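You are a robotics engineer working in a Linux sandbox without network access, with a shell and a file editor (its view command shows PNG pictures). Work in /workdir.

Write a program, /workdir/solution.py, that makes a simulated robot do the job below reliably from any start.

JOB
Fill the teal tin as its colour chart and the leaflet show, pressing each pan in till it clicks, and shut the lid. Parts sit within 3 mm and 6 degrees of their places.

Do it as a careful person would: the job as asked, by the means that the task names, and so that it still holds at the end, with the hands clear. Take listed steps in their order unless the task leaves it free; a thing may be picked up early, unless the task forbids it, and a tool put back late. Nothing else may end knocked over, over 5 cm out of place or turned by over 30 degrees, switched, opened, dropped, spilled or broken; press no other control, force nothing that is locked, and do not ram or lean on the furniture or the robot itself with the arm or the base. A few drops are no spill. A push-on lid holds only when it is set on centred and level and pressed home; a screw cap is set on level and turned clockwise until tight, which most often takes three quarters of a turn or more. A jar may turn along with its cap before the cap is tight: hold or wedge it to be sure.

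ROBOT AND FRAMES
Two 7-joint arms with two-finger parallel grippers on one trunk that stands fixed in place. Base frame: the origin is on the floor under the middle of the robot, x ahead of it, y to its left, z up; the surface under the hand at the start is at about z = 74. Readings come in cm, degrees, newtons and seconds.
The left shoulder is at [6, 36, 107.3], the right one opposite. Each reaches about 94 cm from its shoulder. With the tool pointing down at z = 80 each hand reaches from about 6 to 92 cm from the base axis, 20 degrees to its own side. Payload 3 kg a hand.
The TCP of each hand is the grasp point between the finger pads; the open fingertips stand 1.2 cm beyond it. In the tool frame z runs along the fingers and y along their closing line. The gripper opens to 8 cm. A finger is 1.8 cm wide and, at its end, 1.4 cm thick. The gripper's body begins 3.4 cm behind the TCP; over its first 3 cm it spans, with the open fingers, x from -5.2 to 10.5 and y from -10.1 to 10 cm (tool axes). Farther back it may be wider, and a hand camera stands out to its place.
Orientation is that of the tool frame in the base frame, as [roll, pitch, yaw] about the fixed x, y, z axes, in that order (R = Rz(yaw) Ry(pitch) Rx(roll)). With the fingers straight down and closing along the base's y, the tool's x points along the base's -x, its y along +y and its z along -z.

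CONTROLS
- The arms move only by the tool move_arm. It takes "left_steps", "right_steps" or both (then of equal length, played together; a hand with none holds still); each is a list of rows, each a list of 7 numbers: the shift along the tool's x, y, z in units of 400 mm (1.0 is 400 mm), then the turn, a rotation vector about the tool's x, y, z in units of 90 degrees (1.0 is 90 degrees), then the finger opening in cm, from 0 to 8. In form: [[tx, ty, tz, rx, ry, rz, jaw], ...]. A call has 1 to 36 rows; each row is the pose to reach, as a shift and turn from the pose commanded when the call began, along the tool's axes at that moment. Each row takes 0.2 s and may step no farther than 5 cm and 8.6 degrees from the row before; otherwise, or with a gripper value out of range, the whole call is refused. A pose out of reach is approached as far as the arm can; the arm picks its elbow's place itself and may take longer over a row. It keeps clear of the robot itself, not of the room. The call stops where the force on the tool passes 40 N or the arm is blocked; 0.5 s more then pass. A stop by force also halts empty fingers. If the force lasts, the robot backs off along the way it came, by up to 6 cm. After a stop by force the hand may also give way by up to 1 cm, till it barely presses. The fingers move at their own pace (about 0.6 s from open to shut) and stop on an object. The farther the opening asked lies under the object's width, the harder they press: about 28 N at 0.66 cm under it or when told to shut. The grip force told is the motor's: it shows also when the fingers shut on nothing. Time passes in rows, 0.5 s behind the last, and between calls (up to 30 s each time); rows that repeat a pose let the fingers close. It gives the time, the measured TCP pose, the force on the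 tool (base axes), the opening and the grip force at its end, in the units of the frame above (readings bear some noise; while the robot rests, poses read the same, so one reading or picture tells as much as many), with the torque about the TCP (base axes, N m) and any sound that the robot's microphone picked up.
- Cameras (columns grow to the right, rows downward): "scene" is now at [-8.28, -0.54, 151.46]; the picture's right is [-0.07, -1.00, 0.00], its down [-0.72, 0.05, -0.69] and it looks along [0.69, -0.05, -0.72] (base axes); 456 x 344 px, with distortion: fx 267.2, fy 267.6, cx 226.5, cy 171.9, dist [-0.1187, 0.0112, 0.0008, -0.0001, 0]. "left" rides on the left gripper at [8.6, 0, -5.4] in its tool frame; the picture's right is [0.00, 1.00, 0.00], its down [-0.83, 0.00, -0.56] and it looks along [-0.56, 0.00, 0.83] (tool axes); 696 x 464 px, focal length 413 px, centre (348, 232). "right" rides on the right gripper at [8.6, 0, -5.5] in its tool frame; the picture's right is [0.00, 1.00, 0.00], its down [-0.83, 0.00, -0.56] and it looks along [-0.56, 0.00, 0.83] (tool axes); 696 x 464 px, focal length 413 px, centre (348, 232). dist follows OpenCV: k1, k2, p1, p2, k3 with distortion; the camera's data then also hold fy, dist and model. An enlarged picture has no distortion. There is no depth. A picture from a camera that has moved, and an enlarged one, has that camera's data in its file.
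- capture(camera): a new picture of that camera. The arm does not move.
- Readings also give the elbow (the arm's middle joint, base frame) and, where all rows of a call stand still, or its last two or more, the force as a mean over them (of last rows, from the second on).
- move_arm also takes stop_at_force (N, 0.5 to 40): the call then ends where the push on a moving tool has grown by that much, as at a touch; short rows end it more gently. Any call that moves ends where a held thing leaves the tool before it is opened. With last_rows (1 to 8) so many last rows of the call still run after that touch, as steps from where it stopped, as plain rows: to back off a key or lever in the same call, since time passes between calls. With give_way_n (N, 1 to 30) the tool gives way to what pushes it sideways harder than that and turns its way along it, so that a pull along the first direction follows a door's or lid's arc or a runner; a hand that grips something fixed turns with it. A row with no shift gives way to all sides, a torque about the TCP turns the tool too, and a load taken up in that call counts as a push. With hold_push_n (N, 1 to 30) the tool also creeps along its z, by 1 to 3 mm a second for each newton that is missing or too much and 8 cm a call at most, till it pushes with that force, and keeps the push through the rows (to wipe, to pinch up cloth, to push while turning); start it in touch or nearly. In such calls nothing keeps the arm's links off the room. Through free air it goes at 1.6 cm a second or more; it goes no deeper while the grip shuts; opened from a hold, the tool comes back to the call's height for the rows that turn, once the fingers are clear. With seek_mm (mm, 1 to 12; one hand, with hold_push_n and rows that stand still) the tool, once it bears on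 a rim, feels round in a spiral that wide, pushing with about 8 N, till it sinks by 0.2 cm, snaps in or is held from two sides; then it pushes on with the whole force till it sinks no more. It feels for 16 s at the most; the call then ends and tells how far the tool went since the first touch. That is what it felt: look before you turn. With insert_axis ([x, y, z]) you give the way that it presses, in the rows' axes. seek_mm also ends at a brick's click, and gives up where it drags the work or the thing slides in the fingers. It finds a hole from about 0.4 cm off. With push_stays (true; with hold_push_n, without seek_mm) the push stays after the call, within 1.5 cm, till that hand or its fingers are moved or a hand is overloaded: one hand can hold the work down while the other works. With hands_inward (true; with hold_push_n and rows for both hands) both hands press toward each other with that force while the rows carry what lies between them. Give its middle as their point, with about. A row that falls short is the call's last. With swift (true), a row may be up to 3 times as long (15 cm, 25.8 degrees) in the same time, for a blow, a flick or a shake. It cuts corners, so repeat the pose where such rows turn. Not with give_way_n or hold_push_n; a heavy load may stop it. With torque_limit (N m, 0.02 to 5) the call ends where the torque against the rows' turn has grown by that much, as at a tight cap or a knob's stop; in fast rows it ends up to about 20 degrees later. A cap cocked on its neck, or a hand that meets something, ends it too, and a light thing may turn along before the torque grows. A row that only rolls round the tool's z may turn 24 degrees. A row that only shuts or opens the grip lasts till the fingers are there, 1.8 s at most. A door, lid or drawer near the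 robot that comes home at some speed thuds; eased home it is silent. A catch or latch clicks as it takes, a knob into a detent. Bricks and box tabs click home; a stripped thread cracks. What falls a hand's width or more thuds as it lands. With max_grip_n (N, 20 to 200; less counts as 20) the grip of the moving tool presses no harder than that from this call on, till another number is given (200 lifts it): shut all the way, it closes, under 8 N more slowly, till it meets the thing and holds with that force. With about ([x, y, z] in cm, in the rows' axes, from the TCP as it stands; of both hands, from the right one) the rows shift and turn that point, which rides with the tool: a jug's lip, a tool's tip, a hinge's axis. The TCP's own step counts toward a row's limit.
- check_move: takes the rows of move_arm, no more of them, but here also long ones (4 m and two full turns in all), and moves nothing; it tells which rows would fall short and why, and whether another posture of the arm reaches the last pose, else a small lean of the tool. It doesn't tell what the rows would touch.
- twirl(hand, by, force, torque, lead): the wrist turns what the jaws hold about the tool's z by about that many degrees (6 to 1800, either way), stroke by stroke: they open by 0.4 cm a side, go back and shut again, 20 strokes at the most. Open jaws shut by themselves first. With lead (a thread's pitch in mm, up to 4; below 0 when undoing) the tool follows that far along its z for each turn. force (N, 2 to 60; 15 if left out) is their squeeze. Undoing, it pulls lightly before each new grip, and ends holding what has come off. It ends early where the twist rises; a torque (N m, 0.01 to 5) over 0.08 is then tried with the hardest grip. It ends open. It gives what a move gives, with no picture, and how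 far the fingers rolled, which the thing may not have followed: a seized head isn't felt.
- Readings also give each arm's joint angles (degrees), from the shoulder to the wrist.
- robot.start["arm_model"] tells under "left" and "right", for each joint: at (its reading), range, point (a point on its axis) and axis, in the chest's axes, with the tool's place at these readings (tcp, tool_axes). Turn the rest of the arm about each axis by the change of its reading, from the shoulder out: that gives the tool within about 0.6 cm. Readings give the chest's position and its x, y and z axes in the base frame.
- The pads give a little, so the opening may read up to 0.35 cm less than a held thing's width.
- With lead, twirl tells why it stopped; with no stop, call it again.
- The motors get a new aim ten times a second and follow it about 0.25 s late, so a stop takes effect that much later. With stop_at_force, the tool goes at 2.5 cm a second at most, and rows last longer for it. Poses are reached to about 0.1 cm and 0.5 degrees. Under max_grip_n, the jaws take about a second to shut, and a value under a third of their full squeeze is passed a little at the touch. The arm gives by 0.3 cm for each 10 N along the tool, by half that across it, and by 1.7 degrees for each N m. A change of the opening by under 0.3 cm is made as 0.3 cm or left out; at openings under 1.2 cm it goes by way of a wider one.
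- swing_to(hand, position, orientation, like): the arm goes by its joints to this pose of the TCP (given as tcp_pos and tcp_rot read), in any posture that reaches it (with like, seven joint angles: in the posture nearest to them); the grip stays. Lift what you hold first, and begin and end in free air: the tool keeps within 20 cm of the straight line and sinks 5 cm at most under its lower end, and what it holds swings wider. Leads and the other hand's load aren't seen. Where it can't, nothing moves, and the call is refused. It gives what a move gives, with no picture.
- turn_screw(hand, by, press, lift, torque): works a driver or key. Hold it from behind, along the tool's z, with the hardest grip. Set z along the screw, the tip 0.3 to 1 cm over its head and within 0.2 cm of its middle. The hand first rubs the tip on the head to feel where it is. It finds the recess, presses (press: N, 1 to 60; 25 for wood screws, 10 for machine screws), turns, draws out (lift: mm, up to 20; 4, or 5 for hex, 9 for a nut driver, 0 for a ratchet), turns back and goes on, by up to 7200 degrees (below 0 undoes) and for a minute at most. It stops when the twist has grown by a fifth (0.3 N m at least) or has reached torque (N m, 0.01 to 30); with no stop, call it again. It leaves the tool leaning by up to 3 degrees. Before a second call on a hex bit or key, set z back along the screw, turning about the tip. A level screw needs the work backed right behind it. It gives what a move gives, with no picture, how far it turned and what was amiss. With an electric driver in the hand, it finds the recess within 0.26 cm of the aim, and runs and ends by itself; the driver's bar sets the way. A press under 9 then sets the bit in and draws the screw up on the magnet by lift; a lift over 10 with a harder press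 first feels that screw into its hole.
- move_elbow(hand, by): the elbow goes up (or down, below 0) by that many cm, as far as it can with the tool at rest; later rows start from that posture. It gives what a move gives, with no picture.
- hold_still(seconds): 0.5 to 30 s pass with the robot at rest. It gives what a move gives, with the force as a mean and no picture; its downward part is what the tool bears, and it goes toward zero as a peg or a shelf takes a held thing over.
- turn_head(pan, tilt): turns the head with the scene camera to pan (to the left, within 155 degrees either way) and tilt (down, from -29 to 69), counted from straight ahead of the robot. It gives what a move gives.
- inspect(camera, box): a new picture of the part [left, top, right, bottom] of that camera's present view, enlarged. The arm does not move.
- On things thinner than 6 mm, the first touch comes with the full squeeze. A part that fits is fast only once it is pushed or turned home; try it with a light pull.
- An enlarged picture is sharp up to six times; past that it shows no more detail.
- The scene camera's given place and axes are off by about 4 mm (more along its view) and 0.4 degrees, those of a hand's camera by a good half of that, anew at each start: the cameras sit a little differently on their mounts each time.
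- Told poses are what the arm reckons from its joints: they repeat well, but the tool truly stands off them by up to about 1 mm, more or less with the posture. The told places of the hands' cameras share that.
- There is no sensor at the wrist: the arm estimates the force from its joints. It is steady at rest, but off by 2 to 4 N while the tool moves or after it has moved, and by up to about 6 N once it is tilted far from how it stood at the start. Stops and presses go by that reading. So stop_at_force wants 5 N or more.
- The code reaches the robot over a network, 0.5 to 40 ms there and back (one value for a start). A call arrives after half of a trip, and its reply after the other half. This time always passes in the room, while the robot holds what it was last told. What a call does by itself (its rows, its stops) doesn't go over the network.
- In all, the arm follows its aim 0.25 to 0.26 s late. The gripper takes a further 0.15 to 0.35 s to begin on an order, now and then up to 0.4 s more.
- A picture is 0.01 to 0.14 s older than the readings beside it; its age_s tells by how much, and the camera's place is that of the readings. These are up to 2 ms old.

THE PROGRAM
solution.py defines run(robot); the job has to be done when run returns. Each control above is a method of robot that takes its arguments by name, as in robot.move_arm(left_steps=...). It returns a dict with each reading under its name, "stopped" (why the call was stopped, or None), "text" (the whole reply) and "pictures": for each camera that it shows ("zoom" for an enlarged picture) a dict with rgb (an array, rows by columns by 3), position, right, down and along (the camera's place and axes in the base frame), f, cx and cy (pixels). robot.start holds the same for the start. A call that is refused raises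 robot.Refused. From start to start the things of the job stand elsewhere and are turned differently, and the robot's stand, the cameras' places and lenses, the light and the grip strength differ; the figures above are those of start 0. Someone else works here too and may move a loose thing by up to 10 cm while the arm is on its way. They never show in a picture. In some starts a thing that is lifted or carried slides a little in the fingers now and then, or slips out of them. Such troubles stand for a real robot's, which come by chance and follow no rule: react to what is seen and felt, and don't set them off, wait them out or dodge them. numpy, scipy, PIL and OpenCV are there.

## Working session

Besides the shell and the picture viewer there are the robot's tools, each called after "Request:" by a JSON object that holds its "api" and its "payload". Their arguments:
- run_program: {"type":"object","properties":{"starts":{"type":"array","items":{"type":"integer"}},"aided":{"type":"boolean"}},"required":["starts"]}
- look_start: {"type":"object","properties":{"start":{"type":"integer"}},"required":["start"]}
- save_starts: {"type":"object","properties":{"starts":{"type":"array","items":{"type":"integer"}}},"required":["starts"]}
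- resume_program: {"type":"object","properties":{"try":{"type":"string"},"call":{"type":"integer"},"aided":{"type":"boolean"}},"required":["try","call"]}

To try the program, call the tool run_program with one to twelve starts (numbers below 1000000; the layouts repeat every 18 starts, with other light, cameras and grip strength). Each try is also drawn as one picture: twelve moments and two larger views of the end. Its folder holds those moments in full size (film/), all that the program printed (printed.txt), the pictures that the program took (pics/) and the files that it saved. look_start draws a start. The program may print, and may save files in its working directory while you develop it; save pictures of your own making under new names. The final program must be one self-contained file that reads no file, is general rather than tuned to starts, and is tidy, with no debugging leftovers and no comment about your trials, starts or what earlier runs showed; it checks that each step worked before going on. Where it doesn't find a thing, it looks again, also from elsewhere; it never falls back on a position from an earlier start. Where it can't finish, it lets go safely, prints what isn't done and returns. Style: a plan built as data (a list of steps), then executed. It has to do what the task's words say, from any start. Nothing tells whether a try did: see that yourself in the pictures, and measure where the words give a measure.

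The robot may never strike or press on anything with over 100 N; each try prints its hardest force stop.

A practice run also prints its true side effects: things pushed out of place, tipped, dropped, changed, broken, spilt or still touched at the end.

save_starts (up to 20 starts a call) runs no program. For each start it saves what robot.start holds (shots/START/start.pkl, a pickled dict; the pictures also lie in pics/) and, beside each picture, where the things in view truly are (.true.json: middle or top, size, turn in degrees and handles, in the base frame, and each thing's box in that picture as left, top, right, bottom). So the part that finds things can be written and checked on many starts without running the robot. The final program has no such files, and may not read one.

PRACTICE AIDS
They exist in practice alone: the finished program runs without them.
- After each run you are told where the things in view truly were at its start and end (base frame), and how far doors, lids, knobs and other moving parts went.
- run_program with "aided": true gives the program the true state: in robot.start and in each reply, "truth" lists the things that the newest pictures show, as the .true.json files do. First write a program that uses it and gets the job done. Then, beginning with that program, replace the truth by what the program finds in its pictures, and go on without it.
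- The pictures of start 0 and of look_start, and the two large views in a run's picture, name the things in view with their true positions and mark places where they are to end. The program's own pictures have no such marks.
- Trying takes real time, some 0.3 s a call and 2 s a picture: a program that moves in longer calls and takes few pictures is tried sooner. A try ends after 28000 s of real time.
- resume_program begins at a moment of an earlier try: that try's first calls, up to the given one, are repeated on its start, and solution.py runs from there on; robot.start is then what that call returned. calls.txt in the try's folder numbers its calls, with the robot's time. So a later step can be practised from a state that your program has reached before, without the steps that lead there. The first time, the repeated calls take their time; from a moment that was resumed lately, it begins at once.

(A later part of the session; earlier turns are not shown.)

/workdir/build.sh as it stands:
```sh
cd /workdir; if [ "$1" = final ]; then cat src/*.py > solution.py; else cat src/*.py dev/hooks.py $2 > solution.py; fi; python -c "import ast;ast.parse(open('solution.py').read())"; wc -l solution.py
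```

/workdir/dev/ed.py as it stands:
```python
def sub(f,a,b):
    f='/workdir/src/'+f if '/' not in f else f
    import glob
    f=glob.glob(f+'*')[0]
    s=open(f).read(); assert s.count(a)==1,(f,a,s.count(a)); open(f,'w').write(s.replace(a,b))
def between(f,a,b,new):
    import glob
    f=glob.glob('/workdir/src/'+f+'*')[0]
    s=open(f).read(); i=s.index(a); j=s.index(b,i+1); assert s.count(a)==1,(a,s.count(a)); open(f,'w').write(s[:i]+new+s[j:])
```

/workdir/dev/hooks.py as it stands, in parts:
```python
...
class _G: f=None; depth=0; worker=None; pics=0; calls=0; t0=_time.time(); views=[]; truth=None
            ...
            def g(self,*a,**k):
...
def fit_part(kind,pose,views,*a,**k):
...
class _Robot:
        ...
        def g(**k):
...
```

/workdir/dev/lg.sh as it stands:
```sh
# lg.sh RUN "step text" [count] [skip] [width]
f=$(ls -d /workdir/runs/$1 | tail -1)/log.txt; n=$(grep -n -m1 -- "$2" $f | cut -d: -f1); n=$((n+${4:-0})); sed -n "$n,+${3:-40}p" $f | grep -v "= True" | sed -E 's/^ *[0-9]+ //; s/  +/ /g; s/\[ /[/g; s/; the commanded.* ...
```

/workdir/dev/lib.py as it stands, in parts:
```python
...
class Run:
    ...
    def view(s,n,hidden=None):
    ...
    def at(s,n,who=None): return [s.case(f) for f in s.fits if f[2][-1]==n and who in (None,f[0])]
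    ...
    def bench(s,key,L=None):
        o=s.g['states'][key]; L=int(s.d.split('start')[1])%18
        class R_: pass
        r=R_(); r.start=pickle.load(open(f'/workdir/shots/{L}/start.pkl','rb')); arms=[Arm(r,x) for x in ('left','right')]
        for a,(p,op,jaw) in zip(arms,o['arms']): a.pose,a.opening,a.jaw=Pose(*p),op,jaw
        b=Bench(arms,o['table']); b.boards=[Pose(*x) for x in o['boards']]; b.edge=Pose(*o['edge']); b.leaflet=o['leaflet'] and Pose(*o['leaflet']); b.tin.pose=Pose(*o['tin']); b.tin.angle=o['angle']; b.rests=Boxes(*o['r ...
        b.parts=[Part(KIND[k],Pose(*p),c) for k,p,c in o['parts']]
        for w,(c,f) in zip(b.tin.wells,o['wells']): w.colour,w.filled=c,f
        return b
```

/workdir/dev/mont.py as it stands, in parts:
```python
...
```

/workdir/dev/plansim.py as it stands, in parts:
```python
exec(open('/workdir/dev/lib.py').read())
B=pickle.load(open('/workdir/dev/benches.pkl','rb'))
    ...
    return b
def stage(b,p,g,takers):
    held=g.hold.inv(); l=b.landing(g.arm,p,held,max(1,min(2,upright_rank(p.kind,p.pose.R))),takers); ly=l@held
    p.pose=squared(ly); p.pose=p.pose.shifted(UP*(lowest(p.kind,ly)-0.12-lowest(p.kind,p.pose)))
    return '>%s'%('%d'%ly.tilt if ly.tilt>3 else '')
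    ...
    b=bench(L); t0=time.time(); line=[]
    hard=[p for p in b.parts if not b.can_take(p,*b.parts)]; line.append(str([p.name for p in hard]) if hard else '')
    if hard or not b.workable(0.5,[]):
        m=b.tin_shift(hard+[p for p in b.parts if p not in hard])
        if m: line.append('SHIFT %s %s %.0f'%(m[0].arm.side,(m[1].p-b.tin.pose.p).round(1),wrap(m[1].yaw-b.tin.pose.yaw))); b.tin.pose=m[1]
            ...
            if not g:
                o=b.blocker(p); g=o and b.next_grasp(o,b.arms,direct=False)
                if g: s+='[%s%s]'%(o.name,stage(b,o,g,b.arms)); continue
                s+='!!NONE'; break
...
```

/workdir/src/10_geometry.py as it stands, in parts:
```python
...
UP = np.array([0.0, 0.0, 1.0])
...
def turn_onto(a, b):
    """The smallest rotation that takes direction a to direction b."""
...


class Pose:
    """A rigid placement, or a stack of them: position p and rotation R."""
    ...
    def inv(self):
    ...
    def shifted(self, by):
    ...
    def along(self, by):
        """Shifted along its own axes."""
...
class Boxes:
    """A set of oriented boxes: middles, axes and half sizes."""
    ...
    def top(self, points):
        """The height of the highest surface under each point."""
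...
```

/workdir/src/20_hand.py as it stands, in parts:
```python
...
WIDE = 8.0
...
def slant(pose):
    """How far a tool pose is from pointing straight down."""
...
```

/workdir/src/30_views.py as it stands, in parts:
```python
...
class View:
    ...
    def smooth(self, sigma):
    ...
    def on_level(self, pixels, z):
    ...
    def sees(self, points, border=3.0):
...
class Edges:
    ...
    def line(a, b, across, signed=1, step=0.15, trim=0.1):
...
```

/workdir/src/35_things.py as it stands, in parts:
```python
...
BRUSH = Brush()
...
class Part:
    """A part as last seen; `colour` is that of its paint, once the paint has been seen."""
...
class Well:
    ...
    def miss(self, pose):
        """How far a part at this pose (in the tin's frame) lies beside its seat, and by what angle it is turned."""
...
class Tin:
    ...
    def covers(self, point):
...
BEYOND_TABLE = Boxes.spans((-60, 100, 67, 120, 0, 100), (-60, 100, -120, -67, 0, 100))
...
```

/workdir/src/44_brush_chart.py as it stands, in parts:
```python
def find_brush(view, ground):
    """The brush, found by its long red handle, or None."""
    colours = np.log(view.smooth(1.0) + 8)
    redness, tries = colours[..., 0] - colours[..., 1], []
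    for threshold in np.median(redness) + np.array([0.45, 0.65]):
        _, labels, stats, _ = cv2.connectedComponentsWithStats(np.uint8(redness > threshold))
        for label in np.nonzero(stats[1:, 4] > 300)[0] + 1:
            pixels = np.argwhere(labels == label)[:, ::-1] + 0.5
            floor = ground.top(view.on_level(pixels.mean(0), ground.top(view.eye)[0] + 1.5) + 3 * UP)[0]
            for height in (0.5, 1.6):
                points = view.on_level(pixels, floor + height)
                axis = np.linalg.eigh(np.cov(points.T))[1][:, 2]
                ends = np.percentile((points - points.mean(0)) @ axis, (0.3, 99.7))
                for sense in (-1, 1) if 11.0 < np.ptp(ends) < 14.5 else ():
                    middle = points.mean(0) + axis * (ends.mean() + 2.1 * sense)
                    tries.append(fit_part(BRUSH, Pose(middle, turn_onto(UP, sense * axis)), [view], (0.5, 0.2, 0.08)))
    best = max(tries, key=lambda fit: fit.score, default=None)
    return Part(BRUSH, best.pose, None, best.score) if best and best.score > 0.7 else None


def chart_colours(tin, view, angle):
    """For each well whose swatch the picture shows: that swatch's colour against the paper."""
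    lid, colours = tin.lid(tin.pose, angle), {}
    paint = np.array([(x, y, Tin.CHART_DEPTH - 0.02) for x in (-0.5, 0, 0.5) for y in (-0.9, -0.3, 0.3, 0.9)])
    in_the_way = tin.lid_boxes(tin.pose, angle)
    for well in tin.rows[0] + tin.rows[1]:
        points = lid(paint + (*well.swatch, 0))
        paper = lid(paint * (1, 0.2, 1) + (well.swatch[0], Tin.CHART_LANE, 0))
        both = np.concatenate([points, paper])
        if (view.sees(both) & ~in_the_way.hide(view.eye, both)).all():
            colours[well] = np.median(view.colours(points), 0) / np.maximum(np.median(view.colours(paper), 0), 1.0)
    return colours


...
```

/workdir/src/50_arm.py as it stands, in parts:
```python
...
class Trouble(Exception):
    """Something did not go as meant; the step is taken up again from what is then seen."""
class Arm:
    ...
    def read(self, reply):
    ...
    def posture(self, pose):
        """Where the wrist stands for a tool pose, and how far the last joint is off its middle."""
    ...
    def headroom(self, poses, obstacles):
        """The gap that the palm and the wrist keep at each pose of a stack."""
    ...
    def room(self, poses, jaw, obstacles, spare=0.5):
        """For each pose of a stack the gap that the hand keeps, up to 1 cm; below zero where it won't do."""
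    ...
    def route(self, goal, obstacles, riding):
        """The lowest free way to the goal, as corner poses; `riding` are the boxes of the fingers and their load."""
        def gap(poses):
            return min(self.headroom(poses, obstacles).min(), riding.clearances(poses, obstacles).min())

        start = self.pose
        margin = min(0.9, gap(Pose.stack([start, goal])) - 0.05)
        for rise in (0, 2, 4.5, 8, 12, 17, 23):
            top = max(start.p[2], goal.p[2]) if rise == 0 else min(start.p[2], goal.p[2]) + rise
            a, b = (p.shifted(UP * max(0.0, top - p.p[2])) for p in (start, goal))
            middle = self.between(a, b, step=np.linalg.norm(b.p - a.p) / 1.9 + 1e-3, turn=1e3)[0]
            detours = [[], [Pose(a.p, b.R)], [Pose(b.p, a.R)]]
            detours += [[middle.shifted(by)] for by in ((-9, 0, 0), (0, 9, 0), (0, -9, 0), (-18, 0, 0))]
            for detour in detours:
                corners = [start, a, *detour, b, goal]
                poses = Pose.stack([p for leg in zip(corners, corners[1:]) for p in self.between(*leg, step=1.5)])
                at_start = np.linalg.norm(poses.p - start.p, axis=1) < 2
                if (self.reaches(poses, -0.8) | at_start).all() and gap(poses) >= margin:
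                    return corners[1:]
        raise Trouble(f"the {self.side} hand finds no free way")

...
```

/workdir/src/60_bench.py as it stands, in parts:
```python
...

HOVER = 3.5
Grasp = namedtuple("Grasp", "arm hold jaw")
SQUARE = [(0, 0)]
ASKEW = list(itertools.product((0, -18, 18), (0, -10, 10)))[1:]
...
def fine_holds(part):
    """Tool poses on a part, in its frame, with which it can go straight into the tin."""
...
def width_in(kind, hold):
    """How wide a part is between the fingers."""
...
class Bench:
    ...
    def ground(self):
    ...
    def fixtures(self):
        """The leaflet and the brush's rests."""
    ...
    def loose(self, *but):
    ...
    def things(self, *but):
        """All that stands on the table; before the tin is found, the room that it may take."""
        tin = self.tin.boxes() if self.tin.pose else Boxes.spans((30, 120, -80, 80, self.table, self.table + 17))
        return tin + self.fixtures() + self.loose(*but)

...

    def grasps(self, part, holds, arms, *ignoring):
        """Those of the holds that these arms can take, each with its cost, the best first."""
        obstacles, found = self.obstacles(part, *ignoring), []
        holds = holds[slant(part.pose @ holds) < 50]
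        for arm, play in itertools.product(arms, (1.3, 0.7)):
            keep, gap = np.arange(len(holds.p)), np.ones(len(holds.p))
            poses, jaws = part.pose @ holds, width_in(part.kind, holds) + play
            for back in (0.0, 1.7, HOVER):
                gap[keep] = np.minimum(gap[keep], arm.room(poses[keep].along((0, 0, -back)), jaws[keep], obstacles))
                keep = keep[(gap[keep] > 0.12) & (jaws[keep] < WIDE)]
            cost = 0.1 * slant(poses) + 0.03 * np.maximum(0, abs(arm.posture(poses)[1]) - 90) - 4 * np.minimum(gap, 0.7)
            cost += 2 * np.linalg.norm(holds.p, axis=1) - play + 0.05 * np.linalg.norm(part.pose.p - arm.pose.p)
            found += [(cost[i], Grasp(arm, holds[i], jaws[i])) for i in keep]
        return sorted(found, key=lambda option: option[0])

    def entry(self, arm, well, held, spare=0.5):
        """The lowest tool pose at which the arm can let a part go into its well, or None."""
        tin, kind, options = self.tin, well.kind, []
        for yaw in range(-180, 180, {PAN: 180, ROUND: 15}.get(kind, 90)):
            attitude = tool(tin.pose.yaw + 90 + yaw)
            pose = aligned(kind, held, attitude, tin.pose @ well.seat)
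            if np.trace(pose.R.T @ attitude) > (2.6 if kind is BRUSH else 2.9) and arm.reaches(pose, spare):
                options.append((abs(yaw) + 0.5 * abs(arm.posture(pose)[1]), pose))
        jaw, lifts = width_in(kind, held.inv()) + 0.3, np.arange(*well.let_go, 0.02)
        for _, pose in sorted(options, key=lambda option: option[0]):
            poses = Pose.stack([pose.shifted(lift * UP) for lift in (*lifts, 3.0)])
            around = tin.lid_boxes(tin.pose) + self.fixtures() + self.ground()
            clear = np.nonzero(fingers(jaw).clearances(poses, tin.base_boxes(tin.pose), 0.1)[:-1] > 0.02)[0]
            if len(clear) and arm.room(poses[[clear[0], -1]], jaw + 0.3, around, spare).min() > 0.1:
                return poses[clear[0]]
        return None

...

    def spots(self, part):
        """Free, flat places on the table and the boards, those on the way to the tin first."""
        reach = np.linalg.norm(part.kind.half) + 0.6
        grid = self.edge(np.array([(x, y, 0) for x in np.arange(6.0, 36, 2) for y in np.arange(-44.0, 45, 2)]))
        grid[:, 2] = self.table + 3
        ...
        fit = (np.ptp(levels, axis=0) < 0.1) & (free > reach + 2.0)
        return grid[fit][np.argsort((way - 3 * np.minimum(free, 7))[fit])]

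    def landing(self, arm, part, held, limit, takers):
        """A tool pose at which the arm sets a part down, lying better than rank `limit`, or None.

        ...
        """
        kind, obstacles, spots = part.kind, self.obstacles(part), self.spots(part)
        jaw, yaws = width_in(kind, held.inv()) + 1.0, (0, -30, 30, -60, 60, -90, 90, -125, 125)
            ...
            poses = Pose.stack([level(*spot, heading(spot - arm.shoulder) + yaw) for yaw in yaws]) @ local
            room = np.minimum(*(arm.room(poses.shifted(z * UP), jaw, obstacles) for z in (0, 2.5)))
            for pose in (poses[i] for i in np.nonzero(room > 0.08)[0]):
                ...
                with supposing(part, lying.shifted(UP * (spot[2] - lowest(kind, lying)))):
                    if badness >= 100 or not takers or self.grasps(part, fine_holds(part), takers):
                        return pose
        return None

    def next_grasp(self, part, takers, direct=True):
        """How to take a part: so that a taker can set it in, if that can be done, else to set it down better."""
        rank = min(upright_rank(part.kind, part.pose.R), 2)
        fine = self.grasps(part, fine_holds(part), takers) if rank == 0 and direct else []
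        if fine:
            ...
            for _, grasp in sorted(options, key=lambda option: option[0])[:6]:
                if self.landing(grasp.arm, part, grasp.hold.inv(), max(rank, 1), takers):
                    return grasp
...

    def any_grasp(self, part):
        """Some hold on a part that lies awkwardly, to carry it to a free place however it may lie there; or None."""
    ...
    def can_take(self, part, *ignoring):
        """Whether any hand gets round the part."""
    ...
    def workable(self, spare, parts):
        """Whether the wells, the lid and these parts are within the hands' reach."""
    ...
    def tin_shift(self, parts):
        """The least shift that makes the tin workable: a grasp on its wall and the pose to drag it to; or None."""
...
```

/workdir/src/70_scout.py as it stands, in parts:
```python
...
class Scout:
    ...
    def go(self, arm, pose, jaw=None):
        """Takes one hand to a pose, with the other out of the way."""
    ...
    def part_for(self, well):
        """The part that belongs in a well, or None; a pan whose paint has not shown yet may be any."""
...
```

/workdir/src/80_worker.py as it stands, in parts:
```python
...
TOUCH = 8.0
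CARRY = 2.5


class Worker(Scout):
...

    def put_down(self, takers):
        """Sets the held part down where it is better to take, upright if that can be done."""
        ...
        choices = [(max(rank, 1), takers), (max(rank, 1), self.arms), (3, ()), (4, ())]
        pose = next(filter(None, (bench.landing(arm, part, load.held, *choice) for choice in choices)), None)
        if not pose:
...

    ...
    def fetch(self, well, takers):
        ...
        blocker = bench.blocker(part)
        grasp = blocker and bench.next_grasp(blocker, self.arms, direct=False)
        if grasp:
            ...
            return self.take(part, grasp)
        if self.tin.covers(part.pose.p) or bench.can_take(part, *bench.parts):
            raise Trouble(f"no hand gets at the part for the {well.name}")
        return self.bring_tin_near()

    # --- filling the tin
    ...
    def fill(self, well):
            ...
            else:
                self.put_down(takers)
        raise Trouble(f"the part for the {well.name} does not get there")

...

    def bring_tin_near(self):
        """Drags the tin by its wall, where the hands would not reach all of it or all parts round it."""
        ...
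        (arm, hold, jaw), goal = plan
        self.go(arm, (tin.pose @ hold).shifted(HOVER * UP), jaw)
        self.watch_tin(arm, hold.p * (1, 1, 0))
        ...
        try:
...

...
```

View /tmp/m2.png

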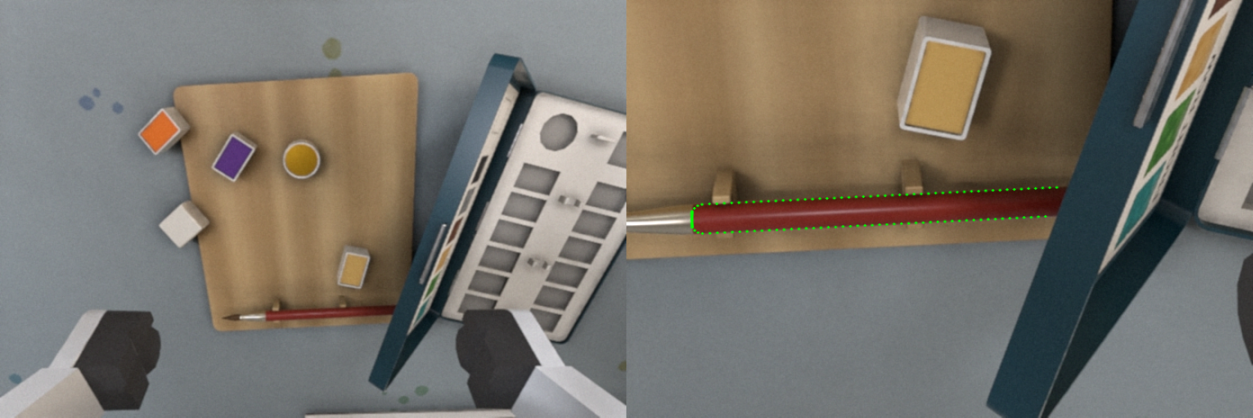

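```bash
cd /workdir && cat > /tmp/e.py <<'EOF'
exec(open('/workdir/dev/ed.py').read())
between('44','def find_brush','def chart_colours','''def find_brush(view, ground):
    """The brush, found by its long red handle, or None; its tip has to show, or it might be taken end for end."""
    colours = np.log(view.smooth(1.0) + 8)
    redness, tries = colours[..., 0] - colours[..., 1], []
    ferrule, tip = BRUSH.PROFILE[2][0], np.outer((4.0, 5.5, 7.0, 8.3), UP)
    for threshold in np.median(redness) + np.array([0.45, 0.65]):
        _, labels, stats, _ = cv2.connectedComponentsWithStats(np.uint8(redness > threshold))
        for label in np.nonzero(stats[1:, 4] > 300)[0] + 1:
            pixels = np.argwhere(labels == label)[:, ::-1] + 0.5
            floor = ground.top(view.on_level(pixels.mean(0), ground.top(view.eye)[0] + 1.5) + 3 * UP)[0]
            for height, sense in itertools.product((0.5, 1.6), (-1, 1)):
                points = view.on_level(pixels, floor + height)
                axis = sense * np.linalg.eigh(np.cov(points.T))[1][:, 2]
                ends = np.percentile((points - points.mean(0)) @ axis, (0.3, 99.7))
                pose = Pose(points.mean(0) + axis * (ends[1] - ferrule), turn_onto(UP, axis))
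                if 8.0 < np.ptp(ends) < 14.5 and view.sees(pose(tip)).all():
                    tries.append(fit_part(BRUSH, pose, [view], (0.5, 0.2, 0.08)))
    best = max(tries, key=lambda fit: fit.score, default=None)
    return Part(BRUSH, best.pose) if best and best.score > 0.7 else None


''')
sub('50','''        for rise in (0, 2, 4.5, 8, 12, 17, 23):
''','''        for rise, slanting in itertools.product((0, 2, 4.5, 8, 12, 17, 23), (False, True)):
''')
sub('50','''(p.shifted(UP * max(0.0, top - p.p[2])) for p in (start, goal))''','''(p.shifted((p.R[:, 2] / p.R[2, 2] if slanting else UP) * max(0.0, top - p.p[2])) for p in (start, goal))''')
sub('60','HOVER = 3.5\n','HOVER = 3.5\nCARRY = 2.5\n')
sub('80','CARRY = 2.5\n','')
sub('60','''        return tin + self.fixtures() + self.loose(*but)''','''        return (Boxes() if self.tin in but else tin) + self.fixtures() + self.loose(*but)''')
between('60','    def grasps(self','    def entry','''    def grasps(self, part, holds, arms, *ignoring, margin=0.0):
        """Those of the holds that these arms can take, each with its cost, the best first."""
        obstacles, found = self.obstacles(part, *ignoring), []
        holds = holds[slant(part.pose @ holds) < 50]
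        for arm, play in itertools.product(arms, (1.3, 0.7)):
            keep, gap = np.arange(len(holds.p)), np.ones(len(holds.p))
            poses, jaws = part.pose @ holds, width_in(part.kind, holds) + play
            for back, up in ((0, 0), (1.7, 0), (HOVER, 0), (0, CARRY)):
                way = poses[keep].along((0, 0, -back)).shifted(up * UP)
                gap[keep] = np.minimum(gap[keep], arm.room(way, jaws[keep], obstacles, 0.5 + 2 * margin))
                keep = keep[(gap[keep] > 0.12 + margin) & (jaws[keep] < WIDE)]
            keep = keep[arm.headroom(poses[keep].along((0, 0, -8)), obstacles) > 0.6]
            cost = 0.1 * slant(poses) + 0.03 * np.maximum(0, abs(arm.posture(poses)[1]) - 90) - 4 * np.minimum(gap, 0.7)
            cost += 2 * np.linalg.norm(holds.p, axis=1) - play + 0.05 * np.linalg.norm(part.pose.p - arm.pose.p)
            found += [(cost[i], Grasp(arm, holds[i], jaws[i])) for i in keep]
        return sorted(found, key=lambda option: option[0])

''')
sub('60','''    def spots(self, part):
        """Free, flat places on the table and the boards, those on the way to the tin first."""''','''    def spots(self, part, shun):
        """Free, flat places on the table and the boards, away from the part `shun`; those on the way to the tin first."""''')
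sub('60','''        return grid[fit][np.argsort(''','''        if shun not in (None, part):
            fit &= np.linalg.norm(grid - shun.pose.p, axis=1) > 14
        return grid[fit][np.argsort(''')
sub('60','def landing(self, arm, part, held, limit, takers):','def landing(self, arm, part, held, limit, takers, shun=None):')
sub('60','self.obstacles(part), self.spots(part)','self.obstacles(part), self.spots(part, shun)')
sub('60','for z in (0, 2.5)))','for z in (0, HOVER)))')
sub('60','self.grasps(part, fine_holds(part), takers):\n                        return pose','self.grasps(part, fine_holds(part), takers, margin=0.3):\n                        return pose')
sub('60','''    def next_grasp(self, part, takers, direct=True):
        """How to take a part: so that a taker can set it in, if that can be done, else to set it down better."""''','''    def next_grasp(self, part, takers, shun=None):
        """How to take a part: so that a taker can set it in, else to set it down better or away from `shun`."""''')
sub('60','if rank == 0 and direct else','if rank == 0 and not shun else')
sub('60','grasp.hold.inv(), max(rank, 1), takers):','grasp.hold.inv(), max(rank, 1), takers, shun):')
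sub('80','bench.next_grasp(blocker, self.arms, direct=False)','bench.next_grasp(blocker, self.arms, shun=part)')
sub('80','''        if self.tin.covers(part.pose.p) or bench.can_take(part, *bench.parts):
            raise Trouble(f"no hand gets at the part for the {well.name}")
        return self.bring_tin_near()
''','''        if self.tin.covers(part.pose.p) or not self.bring_tin_near(part):
            raise Trouble(f"no hand gets at the part for the {well.name}")
''')
sub('80','''    def put_down(self, takers):''','''    def put_down(self, takers, shun=None):''')
sub('80','load.held, *choice) for','load.held, *choice, shun) for')
sub('80','''                self.put_down(takers)
''','''                self.put_down(takers, self.part_for(well))
''')
between('80','    def bring_tin_near','        self.go(arm, (tin.pose @ hold).shifted(HOVER','''    def bring_tin_near(self, *needed):
        """Shifts the tin, if the hands would not reach all of it or the parts round it; tells whether it did."""
        bench = self.bench
        if self.load:
            self.put_down(self.arms)
        for parts in ([part for part in bench.parts if bench.can_take(part, self.tin, *bench.parts)], needed):
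            if bench.workable(0.5, parts):
                return False
            shift = bench.tin_shift(parts)
            if shift:
                self.drag_tin(*shift)
                return True
        raise Trouble("the tin cannot be brought within reach")

    def drag_tin(self, grasp, goal):
        """Pinches the tin's wall and slides the tin over the table."""
        tin, (arm, hold, jaw) = self.tin, grasp
''')
sub('/workdir/dev/plansim.py','''    hard=[p for p in b.parts if not b.can_take(p,*b.parts)]; line.append(str([p.name for p in hard]) if hard else '')
    if hard or not b.workable(0.5,[]):
        m=b.tin_shift(hard+[p for p in b.parts if p not in hard])''','''    free=[p for p in b.parts if b.can_take(p,b.tin,*b.parts)]; line.append(str([p.name for p in b.parts if p not in free]))
    if not b.workable(0.5,free):
        m=b.tin_shift(free)''')
sub('/workdir/dev/plansim.py',"def stage(b,p,g,takers):","def stage(b,p,g,takers,shun=None):")
sub('/workdir/dev/plansim.py',"p.pose.R))),takers); ly","p.pose.R))),takers,shun) or b.landing(g.arm,p,held,4,(),shun); ly")
sub('/workdir/dev/plansim.py',"b.arms,direct=False)","b.arms,shun=p)")
sub('/workdir/dev/plansim.py',"stage(b,o,g,b.arms)); continue","stage(b,o,g,b.arms,p)); continue\n                g=b.any_grasp(p)\n                if g: s+='ANY'+stage(b,p,g,takers); continue")
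sub('/workdir/dev/plansim.py',"b.edge=Pose(*o['edge']);","e=Pose(*o['edge']); b.edge=e.along(e.inv()(np.mean([x.p for x in b.boards],0))*(0,1,0)); b.walls=BEYOND_TABLE.at(b.edge);")
sub('/workdir/dev/lib.py',"b.edge=Pose(*o['edge']);","b.edge=Pose(*o['edge']); b.walls=BEYOND_TABLE.at(b.edge);")
EOF
python /tmp/e.py && sh build.sh && nproc && (for r in "range(0,5)" "range(5,10)" "range(10,14)" "range(14,18)"; do python dev/plansim.py "$r" > /tmp/ps_$r.txt 2>&1 & done; wait; cat /tmp/ps_* | sort -n); sh dev/lg.sh 017_start39 'set_in round pan' 24
```

```text
2247 solution.py
2
0 [] (0.8s) L R10 L>L L R R L>L L R L4 L L R R R lid right 14 3.3s
1 [] (1.0s) L R L L R L L L R L18 L L R R R lid right 0 1.7s
2 [] SHIFT right [-10.5   0.    0. ] 21 (8.5s) L>R R12 R L15>R R L>R L>R L>R R24~>R L>R R29~>R L12>L R11 R R7 lid right 0 16.2s
3 [] SHIFT right [3. 0. 0.] 0 (9.9s) R R R>R L22~>41R R24>R L R19 R R R L24>7R L>R R R24>R R lid right 0 13.3s
4 [] (0.5s) L R L L R L L L R L L12>L L R R R lid right 7 1.0s
5 [] SHIFT right [ 0. -4.  0.] 0 (30.1s) [large black pan>]L24>R R L>R L>R R L>R [large brown pan>]L24>20L L>L R L>R R R R R R lid right 0 37.9s
6 [] SHIFT right [-3.  0.  0.] 0 (0.4s) R R R L12>R R L>R L L R L>R R14 L12>R R11 R R lid right 21 3.2s
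7 [] (0.6s) R12~>R R>R L L R L L>L L R L L L R R24 R lid right 0 1.8s
8 [] (0.4s) L R L L R L>R L>L L R7>R L L13 L R16 R R lid right 14 2.3s
9 [] (0.4s) L R L L R R L L R L L L R R R lid right 0 0.6s
10 [] (1.0s) L R18 L>R L>R R L>R L L R L>L L R>L R R R lid right 14 10.0s
11 [] (0.9s) R>R R18 R R9 R L>R L L R L>R R L>R R R R lid right 14 6.0s
12 [] SHIFT right [-4.5  0.   0. ] -14 (3.2s) L>R R12 R R R22~>41R L12>R L22>L L R L>R R R R R R lid right 14 12.2s
13 [] SHIFT left [-4.5  0.   0. ] -7 (1.2s) L R>L L L R L>R L22 L R>R L L L R R9 R lid right 21 6.6s
14 [] (1.1s) L R L L R L L L R L L R22>L R R R lid right 0 2.0s
15 [] SHIFT right [-7.5  0.   0. ] 21 (6.2s) L>R R11 L>R L24>R R L>R L24~>R L>R R L>R R L22>R R R R7 lid right 0 21.8s
16 [] (1.0s) L R20 L L R R L L5 R21 L24~>44R L L R R18 R lid right 0 2.4s
17 [] (1.3s) L5 R16 L6 L R>R L [large brown pan>]L12~>L L R L L L R16 R R lid right 0 4.4s
c558 set_in round pan
c559 . r 17 [59.96 -33.11 84.32] [-179.9 0.7 -164.7] F [0. -0. -1.] o 2.81
c560 . r 17 [59.9 -33.1 84.35] [-179.1 -1. -45.4] F [0. 0. -2.] o 2.81
c561 . r 17 [61.51 -11.72 84.27] [179.8 -2. 6.8] F [0. -1. -1.] o 2.81
c562 . r 5 [61.68 -8.95 80.07] [179.4 -1.4 6.8] F [-1. -0. -0.] o 2.81
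c563 watch_tin p563 ([65.99 -17.19 74.87] y96.9 t0.4) s0.97 n131) d [0.07 -0.14 0.04] 0.5
c564 weigh_up p564 ([61.37 -9.01 78.11] y-158.1 t1.1) s0.99 n130) d [0.05 0.01 0.03] 0.7
c565 . r 3 [61.87 -9.13 78.91] [-179.5 -1.6 6.8] F [0. 0. -1.] o 2.81
c566 . r 5 [61.78 -9.12 78.3 ] [-179.5 -1.6 6.8] F [1. -1. -1.] o 2.81
c567 weigh_up p567 ([61.44 -9.15 76.31] y-158.0 t0.3) s0.92 n130) d [-0.03 -0. -0.02] 0.3
c567 watch_marks p567 ([65.98 -17.19 74.81] y96.9 t0.0) s1.00 n28) d [-0.01 0. 0. ] 0.0
c568 . r 4 [61.83 -9.22 77.69] [-179.5 -1.6 6.8] F [1. 0. -0.] o 2.81
c569 . r 3 [61.85 -9.11 77.67] [-179.5 -1.6 6.8] F [1. -0. -1.] o 2.81
c570 . r 3 [61.85 -9.11 77.67] [-179.5 -1.6 6.8] F [1. -0. -1.] o 2.81
c571 . r 3 [61.72 -9.2 77.69] [-179.5 -1.6 6.8] F [1. -0. -1.] o 2.81
c572 . r 3 [61.86 -9.11 77.64] [-179.5 -1.6 6.8] F [0. -1. -2.] o 2.81
c573 . r 4 [61.85 -9.12 77.41] [-179.5 -1.6 6.8] F [1. -2. -0.] o 2.81
c573 RELEASE round pan [0.02 -0.04 -0.19] yaw -75.0 tilt 0.2 held [-0.39 0. 1.98]
c574 . r 3 [61.85 -9.12 77.41] [-179.5 -1.6 6.8] F [1. -1. 0.] o 3.34
c575 . r 5 [61.82 -9.13 80.91] [-179.5 -1.6 6.8] F [0. -0. -0.] o 3.34
c575 lies_in right round pan
c576 lies_in p576 ([61.65 -9.16 75.47] y97.0 t8.3) s0.90 n165) d [0.17 0.01 0.26] 8.3
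c576 = False
c576 find_again right round pan([61.51 -9.14 75.42] y-158.0 t0.2)[0.75 0.58 0.14]
c576 check right round pan([61.51 -9.14 75.42] y-158.0 t0.2)[0.75 0.58 0.14]
```

```bash
cd /workdir && python - <<'EOF'
exec(open('/workdir/dev/ed.py').read())
sub('60','cost += 2 * np.linalg.norm(holds.p, axis=1)','cost += 7 * np.linalg.norm(holds.p, axis=1)')
EOF
sh build.sh; rm -rf runs/017_start38/pics
```

```text
2247 solution.py
```

Request:
{"api": "run_program", "payload": {"starts": [38,41,48,51]}}

```text
start 38: the program ran to its end; ended at 1219 s after 870 calls; force stops 0; side effects: none; picture: runs/018_start38/film.png
truly, at the start (base frame, cm): teal tin middle [78.9, -17.7, 74.8], turned 163.0 degrees; white eraser middle [76.0, -51.2, 75.2], turned 37.0 degrees; travel brush middle [85.6, -40.5, 76.2], turned -90.0 degrees; large green pan middle [68.3, 16.1, 75.4], turned -86.0 degrees; large red pan middle [66.1, 9.9, 75.4], turned 174.0 degrees; large grey pan middle [84.2, -1.2, 75.2], turned 95.0 degrees; large blue pan middle [78.9, 18.9, 75.4], turned 16.0 degrees; large yellow pan middle [73.8, 19.3, 75.4], turned -163.0 degrees; large brown pan middle [76.3, 2.9, 75.4], turned -86.0 degrees; large pink pan middle [84.4, 19.8, 75.3], turned -118.0 degrees; large black pan middle [83.1, 8.0, 75.4], turned 151.0 degrees; large teal pan middle [80.3, 13.9, 75.4], turned -99.0 degrees; large purple pan middle [70.1, -45.9, 75.4], turned -128.0 degrees; large beige pan middle [81.1, -36.2, 75.4], turned 75.0 degrees; large orange pan middle [67.7, -51.5, 75.2], turned -145.0 degrees; round gold pan middle [70.6, -40.3, 75.4], turned -67.0 degrees
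truly, at the end (base frame, cm): teal tin middle [69.8, -17.4, 74.8], turned 164.0 degrees; white eraser middle [62.6, -11.7, 75.1], turned -16.0 degrees; travel brush middle [85.6, -40.5, 76.2], turned -90.0 degrees; large green pan middle [77.0, -15.8, 75.1], turned -16.0 degrees; large red pan middle [72.4, -21.8, 75.1], turned -16.0 degrees; large grey pan middle [69.2, -13.6, 75.1], turned 164.0 degrees; large blue pan middle [64.7, -19.6, 75.1], turned 164.0 degrees; large yellow pan middle [77.6, -23.3, 75.1], turned -16.0 degrees; large brown pan middle [71.8, -14.4, 75.1], turned -16.0 degrees; large pink pan middle [69.9, -21.1, 75.1], turned -16.0 degrees; large black pan middle [66.6, -12.9, 75.1], turned 165.0 degrees; large teal pan middle [79.6, -16.6, 75.1], turned 164.0 degrees; large purple pan middle [67.3, -20.3, 75.1], turned -16.0 degrees; large beige pan middle [74.4, -15.1, 75.1], turned -16.0 degrees; large orange pan middle [75.0, -22.6, 75.1], turned 164.0 degrees; round gold pan middle [60.6, -18.3, 75.3], turned 139.0 degrees
set in the back row, pan 3: the right hand was stopped in row 13 (right hand): the held thing left the tool
set in the back row, pan 6: the pan has not dropped into its place
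set in the front row, pan 1: the pan has not dropped into its place
set in the front row, pan 1: the right hand was stopped in row 6 (right hand): the held thing left the tool
set in the front row, pan 6: the pan is not where it was
set in the eraser: the eraser has shifted in the fingers
set in the round pan: the round pan has not dropped into its place
set in the round pan: the tin was not where it had been
set in the round pan: the tin was not where it had been
set in the round pan: the tin was not where it had been
set in the round pan: the tin was not where it had been
set in the round pan: the tin was not where it had been
set in the round pan: the tin was not where it had been
set in the round pan: the tin was not where it had been
Not done: set in the round pan; press in the round pan; set in the brush; find the filled tin; lower the lid; press the lid shut
calls 870 real 574 s

start 41: the program ran to its end; ended at 944 s after 681 calls; force stops 0; side effects: none; picture: runs/018_start41/film.png
truly, at the start (base frame, cm): teal tin middle [66.3, -11.6, 74.8], turned 4.0 degrees; white eraser middle [64.2, -38.0, 75.4], turned -55.0 degrees; travel brush middle [75.6, -35.5, 76.2], turned -90.0 degrees; large green pan middle [66.3, 8.7, 75.4], turned -77.0 degrees; large red pan middle [69.4, 15.7, 75.4], turned 89.0 degrees; large grey pan middle [58.1, 9.5, 75.4], turned 27.0 degrees; large blue pan middle [66.7, 23.3, 75.4], turned -168.0 degrees; large yellow pan middle [64.8, 4.7, 75.4], turned 99.0 degrees; large brown pan middle [75.9, 5.2, 75.4], turned -132.0 degrees; large pink pan middle [57.8, 24.4, 75.4], turned -126.0 degrees; large black pan middle [60.6, 14.9, 75.4], turned 134.0 degrees; large teal pan middle [71.3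, 4.2, 75.3], turned -8.0 degrees; large purple pan middle [61.8, -28.2, 75.4], turned -45.0 degrees; large beige pan middle [57.8, -35.5, 75.4], turned -86.0 degrees; large orange pan middle [65.5, -47.4, 74.8], turned -87.0 degrees; round gold pan middle [70.7, -30.7, 75.4], turned -96.0 degrees
truly, at the end (base frame, cm): teal tin middle [66.3, -15.5, 74.8], turned 4.0 degrees; white eraser middle [75.1, -18.3, 75.1], turned 5.0 degrees; travel brush middle [66.2, -15.5, 75.5], turned 4.0 degrees; large green pan middle [60.1, -19.5, 75.1], turned 4.0 degrees; large red pan middle [62.3, -12.3, 75.1], turned -176.0 degrees; large grey pan middle [68.2, -18.9, 75.1], turned -176.0 degrees; large blue pan middle [70.3, -11.7, 75.1], turned -176.0 degrees; large yellow pan middle [56.9, -12.7, 75.1], turned -175.0 degrees; large brown pan middle [65.5, -19.1, 75.1], turned 4.0 degrees; large pink pan middle [65.0, -12.1, 75.1], turned 4.0 degrees; large black pan middle [70.9, -18.6, 75.1], turned -176.0 degrees; large teal pan middle [57.4, -19.7, 75.1], turned 5.0 degrees; large purple pan middle [67.7, -11.9, 75.1], turned 4.0 degrees; large beige pan middle [62.8, -19.3, 75.1], turned 5.0 degrees; large orange pan middle [59.6, -12.5, 75.1], turned 5.0 degrees; round gold pan middle [74.5, -11.3, 75.1], turned 20.0 degrees
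set in the back row, pan 3: the pan is not where it was
set in the front row, pan 4: the pan has shifted in the fingers
The tin is filled and shut.
calls 681 real 448 s

start 48: the program ran to its end; ended at 801 s after 626 calls; force stops 0; side effects: none; picture: runs/018_start48/film.png
truly, at the start (base frame, cm): teal tin middle [76.3, -15.9, 74.8], turned -88.0 degrees; white eraser middle [67.7, -49.9, 75.4], turned -71.0 degrees; travel brush middle [80.0, -39.8, 76.2], turned -88.0 degrees; large green pan middle [65.6, 16.2, 75.4], turned -139.0 degrees; large red pan middle [65.8, 7.8, 75.4], turned -179.0 degrees; large grey pan middle [63.3, 2.9, 75.4], turned -88.0 degrees; large blue pan middle [80.1, 9.4, 75.4], turned -92.0 degrees; large yellow pan middle [77.2, 16.5, 75.4], turned -96.0 degrees; large brown pan middle [74.3, 4.7, 75.4], turned -108.0 degrees; large pink pan middle [60.1, 17.3, 75.4], turned 78.0 degrees; large black pan middle [67.4, -0.3, 75.4], turned -1.0 degrees; large teal pan middle [81.7, 1.2, 75.4], turned -24.0 degrees; large purple pan middle [64.6, -28.3, 75.1], turned 95.0 degrees; large beige pan middle [66.3, -39.6, 75.4], turned 145.0 degrees; large orange pan middle [61.0, -51.6, 75.2], turned -148.0 degrees; round gold pan middle [71.8, -38.6, 75.4], turned 129.0 degrees
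truly, at the end (base frame, cm): teal tin middle [72.7, -15.5, 74.8], turned -102.0 degrees; white eraser middle [67.2, -23.0, 75.3], turned -102.0 degrees; travel brush middle [80.0, -39.8, 76.2], turned -88.0 degrees; large green pan middle [70.6, -8.4, 75.1], turned -102.0 degrees; large red pan middle [76.9, -12.5, 75.1], turned 78.0 degrees; large grey pan middle [68.9, -16.3, 75.1], turned -103.0 degrees; large blue pan middle [75.2, -20.4, 75.1], turned -102.0 degrees; large yellow pan middle [78.1, -7.2, 75.1], turned -102.0 degrees; large brown pan middle [69.5, -13.7, 75.1], turned 78.0 degrees; large pink pan middle [76.3, -15.2, 75.1], turned -102.0 degrees; large black pan middle [68.3, -18.9, 75.1], turned -102.0 degrees; large teal pan middle [71.2, -5.7, 75.1], turned 78.0 degrees; large purple pan middle [75.7, -17.8, 75.1], turned -103.0 degrees; large beige pan middle [70.1, -11.0, 75.1], turned 77.0 degrees; large orange pan middle [77.5, -9.9, 75.1], turned -103.0 degrees; round gold pan middle [71.8, -38.6, 75.4], turned 129.0 degrees
set in the eraser: the eraser has not dropped into its place
set in the eraser: the tin was not where it had been
set in the eraser: the tin was not where it had been
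set in the eraser: the tin was not where it had been
set in the eraser: the tin was not where it had been
set in the eraser: the tin was not where it had been
set in the eraser: the tin was not where it had been
set in the eraser: the tin was not where it had been
Not done: set in the eraser; set in the round pan; press in the round pan; set in the brush; find the filled tin; lower the lid; press the lid shut
calls 626 real 418 s

start 51: the program ran to its end; ended at 1022 s after 703 calls; force stops 0; side effects: none; picture: runs/018_start51/film.png
truly, at the start (base frame, cm): teal tin middle [82.6, -15.7, 74.8], turned 76.0 degrees; white eraser middle [74.9, -45.4, 75.4], turned -151.0 degrees; travel brush middle [85.6, -40.5, 76.2], turned -90.0 degrees; large green pan middle [70.1, 17.2, 75.4], turned -32.0 degrees; large red pan middle [70.2, 10.0, 75.4], turned 18.0 degrees; large grey pan middle [70.0, 2.8, 75.4], turned 10.0 degrees; large blue pan middle [75.4, 11.4, 75.4], turned -63.0 degrees; large yellow pan middle [81.3, 15.3, 75.4], turned -98.0 degrees; large brown pan middle [74.8, 3.4, 75.4], turned 118.0 degrees; large pink pan middle [86.6, 16.3, 75.4], turned -9.0 degrees; large black pan middle [84.3, 9.5, 75.4], turned -88.0 degrees; large teal pan middle [84.3, 2.9, 75.4], turned -83.0 degrees; large purple pan middle [68.7, -34.9, 75.4], turned 14.0 degrees; large beige pan middle [79.2, -37.0, 75.4], turned -145.0 degrees; large orange pan middle [62.9, -45.8, 75.1], turned 51.0 degrees; round gold pan middle [75.0, -31.9, 75.4], turned 17.0 degrees
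truly, at the end (base frame, cm): teal tin middle [76.8, -15.6, 74.8], turned 97.0 degrees; white eraser middle [79.2, -6.7, 75.1], turned 97.0 degrees; travel brush middle [76.8, -15.6, 75.5], turned 97.0 degrees; large green pan middle [81.1, -21.6, 75.1], turned 97.0 degrees; large red pan middle [73.8, -19.8, 75.1], turned 97.0 degrees; large grey pan middle [80.1, -13.6, 75.1], turned 97.0 degrees; large blue pan middle [72.8, -11.7, 75.1], turned 97.0 degrees; large yellow pan middle [74.4, -25.1, 75.1], turned 97.0 degrees; large brown pan middle [80.4, -16.2, 75.1], turned -83.0 degrees; large pink pan middle [73.5, -17.1, 75.1], turned -83.0 degrees; large black pan middle [79.8, -10.9, 75.1], turned 97.0 degrees; large teal pan middle [81.4, -24.3, 75.1], turned -83.0 degrees; large purple pan middle [73.1, -14.4, 75.1], turned 97.0 degrees; large beige pan middle [80.7, -18.9, 75.1], turned -83.0 degrees; large orange pan middle [74.1, -22.5, 75.1], turned -83.0 degrees; round gold pan middle [72.3, -7.6, 75.1], turned -171.0 degrees
set in the brush: the brush has not dropped into its place
set in the brush: the tin was not where it had been
The tin is filled and shut.
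calls 703 real 456 s
```

```bash
cd /workdir && cat > dev/miss.sh <<'EOF'
# miss.sh RUN : what led to each miss
for f in /workdir/runs/$1/log.txt; do echo "== $f"; grep -B${2:-12} -E "!! (set_in|coax) .*not dropped" $f | grep -v -E "= (True|False)|lies_in (left|right)|find_again|check" | sed -E 's/^ *[0-9]+ //; s/  +/ /g; s/\[ /[/g; s/; the commanded.*//; s/Fit\(\(/(/; s/ t [0-9.]+ j \[[^]]*\] e \[[^]]*\]//' | cut -c1-150; done
EOF
sh dev/miss.sh '018_start38' 18;  sh dev/miss.sh '018_start48' 18; sh dev/miss.sh '018_start51' 18
```

```text
== /workdir/runs/018_start38/log.txt
c322 weigh_up p322 ([67.78 -23.53 78.08] y-175.3 t0.4) s0.67 n130) d [-0.01 -0.01 -0.09] 0.4
c322 weigh_up p322 ([67.79 -23.53 77.97] y-174.9 t0.0) s0.93 n128) d [-0. -0.01 -0.19] 0.6
c323 . r 3 [67.87 -23.35 78.26] [-180. 0. 94.5] F [0. -2. -1.] o 2.1
c324 . r 4 [67.86 -23.42 77.78] [-180. 0. 94.5] F [0. -1. -1.] o 2.1
c325 weigh_up p325 ([67.82 -23.46 76.41] y-176.0 t0.6) s0.93 n130) d [-0.03 0.01 0.01] 0.9
c325 watch_marks p325 ([71.86 -19.65 74.82] y-175.4 t0.0) s0.95 n56) d [0. -0.03 0. ] 0.0
c326 . r 5 [67.96 -23.41 77.16] [-180. -0.1 94.5] F [0. -1. 1.] o 2.1
c327 . r 3 [67.88 -23.45 77.19] [179.9 -0.1 94.6] F [1. 1. 3.] o 2.1
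c327 RELEASE back row, pan 6 [0.02 0. 0.2 ] yaw -0.5 tilt 0.5 held [-0.04 -0.04 1.37]
c328 . r 3 [67.89 -23.47 77.18] [179.8 -0.1 94.5] F [-0. 0. 4.] o 2.61
c329 . r 5 [67.81 -23.44 80.59] [179.9 -0.1 94.6] F [-1. -1. -1.] o 2.61
c330 lies_in p330 ([67.98 -23.3 75.47] y-175.2 t1.1) s0.54 n166) d [0.12 0.18 0.25] 1.2
c331 !! set_in the pan has not dropped into its place
--
c378 weigh_up p378 ([81.24 -15.25 76.35] y-175.3 t0.1) s0.94 n129) d [0.01 -0.01 -0.01] 0.3
c378 watch_marks p378 ([72.37 -19.54 74.91] y-175.2 t0.0) s0.97 n91) d [0. 0.01 -0. ] 0.0
c379 . r 4 [81.21 -15.27 77.13] [179.7 -0.3 94.7] F [0. 0. -0.] o 2.1
c380 . r 3 [81.22 -15.17 77.14] [179.7 -0.3 94.7] F [1. -0. -0.] o 2.1
c381 . r 3 [81.22 -15.17 77.14] [179.7 -0.3 94.7] F [1. -0. -0.] o 2.1
c382 . r 3 [81.32 -15.16 77.12] [179.7 -0.3 94.7] F [0. -1. -1.] o 2.1
c383 . r 3 [81.22 -15.15 77.15] [179.7 -0.3 94.7] F [1. -2. -1.] o 2.1
c384 . r 5 [81.26 -15.16 76.82] [179.7 -0.4 94.7] F [0. -2. 2.] o 2.1
c384 RELEASE front row, pan 1 [-0.01 -0.02 -0.13] yaw -0.1 tilt 0.1 held [-0.11 -0.01 1.23]
c385 . r 3 [81.25 -15.16 76.63] [179.7 -0.4 94.7] F [1. -0. -0.] o 2.61
c386 . r 5 [81.25 -15.16 80.14] [179.7 -0.4 94.7] F [0. 0. 0.] o 2.61
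c387 lies_in p387 ([81.21 -15.24 75.39] y-177.3 t5.2) s0.79 n166) d [-0.04 0.04 0.08] 5.6
c388 !! set_in the pan has not dropped into its place
--
c772 . r 3 [60.5 -17.94 76.69] [179.8 10.4 104. ] F [-0. -2. -1.] o 2.85
c773 . r 3 [60.5 -17.94 76.69] [179.8 10.4 104. ] F [-0. -2. -1.] o 2.85
c774 . r 3 [60.51 -18.04 76.71] [179.8 10.4 104. ] F [-1. -2. -0.] o 2.85
c775 . r 3 [60.51 -17.94 76.69] [179.8 10.4 104. ] F [-0. -1. -0.] o 2.85
c776 . r 3 [60.51 -17.94 76.7 ] [179.8 10.4 104. ] F [-0. -1. -0.] o 2.85
c776 RELEASE round pan [0. -0.04 0.13] yaw 30.1 tilt 0.1 held [-0.24 -0.01 1. ]
c777 . r 3 [60.48 -17.94 76.68] [179.8 10.4 104. ] F [-1. -2. 1.] o 3.36
c778 . r 5 [60.49 -17.99 80.14] [180. 10.1 104. ] F [-0. -2. 0.] o 3.36
c779 lies_in p779 ([60.61 -18.22 75.42] y164.7 t11.3) s0.97 n160) d [0.01 0.17 0.2 ] 11.3
c782 !! set_in the round pan has not dropped into its place
== /workdir/runs/018_start48/log.txt
c541 watch_tin p541 ([72.57 -15.69 74.72] y-102.2 t0.2) s0.99 n146) d [0.06 0.01 -0.06] 0.2
c542 weigh_up p542 ([67.3 -23.36 78.01] y-102.7 t0.6) s0.92 n87) d [0.03 -0.02 -0.04] 0.7
c543 . r 3 [67.03 -23.08 78.34] [179.7 -1.9 168.3] F [0. 0. 0.] o 2.7
c544 . r 4 [67.14 -23.17 77.76] [179.7 -1.9 168.3] F [0. 0. 0.] o 2.7
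c545 weigh_up p545 ([67.41 -23.31 76.24] y-102.0 t0.1) s0.93 n87) d [-0.01 0.01 0.01] 0.2
c545 watch_marks p545 ([72.6 -15.72 74.72] y-102.2 t0.0) s0.99 n60) d [0.02 -0.03 0. ] 0.0
c546 . r 4 [67.11 -23.15 77.17] [179.7 -1.9 168.3] F [0. 1. 1.] o 2.7
c547 . r 4 [67.09 -23.16 76.78] [179.7 -1.9 168.3] F [0. 1. 1.] o 2.7
c547 RELEASE eraser [0.02 -0.02 -0.26] yaw 0.3 tilt 0.1 held [-0.34 -0.09 1.51]
c548 . r 3 [67.09 -23.15 76.78] [179.7 -1.9 168.3] F [0. 1. 1.] o 3.21
c549 . r 5 [67.08 -23.13 80.29] [179.7 -1.9 168.3] F [0. 0. -2.] o 3.21
c550 lies_in p550 ([67.23 -23.07 75.1 ] y-102.3 t6.5) s0.90 n100) d [-0.15 0.21 -0.02] 6.5
c551 !! set_in the eraser has not dropped into its place
== /workdir/runs/018_start51/log.txt
c648 weigh_up p648 ([76.29 -15.62 77.89] y-171.8 t89.7) s0.98 n96) d [-0. -0. 0.03] 0.4
c649 . r 3 [76.1 -15.76 77.66] [-179.9 2.4 98. ] F [0. 2. 0.] o 0.86
c650 . r 4 [76.2 -15.76 77.21] [-179.9 2.4 98. ] F [1. 3. 3.] o 0.86
c651 weigh_up p651 ([76.14 -15.68 76.14] y-171.9 t90.0) s0.92 n97) d [-0.02 0. -0.02] 0.3
c651 watch_marks p651 ([76.1 -15.7 74.82] y97.7 t0.0) s0.87 n355) d [-0. 0.01 0. ] 0.0
c652 . r 3 [76.12 -15.75 77.19] [-179.8 2.4 98. ] F [1. 2. 2.] o 0.86
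c653 . r 3 [76.1 -15.85 77.18] [-179.8 2.4 98. ] F [2. 2. 1.] o 0.86
c654 . r 3 [76.16 -15.76 77.21] [-179.8 2.4 98.1] F [-1. 1. 1.] o 0.86
c654 RELEASE brush [0.02 -0.01 1.32] yaw -89.7 tilt 90.0 held [0.14 -0.04 1.07]
c655 . r 3 [76.25 -15.79 77.25] [-179.9 2. 97.7] F [1. 2. 0.] o 1.38
c656 . r 5 [76.17 -15.77 80.62] [-179.8 2.1 97.7] F [0. 4. 0.] o 1.34
c657 lies_in p657 ([75.99 -15.57 75.72] y-81.6 t89.3) s0.40 n178) d [-0.11 0.12 0.1 ] 1.7
c659 !! set_in the brush has not dropped into its place
```

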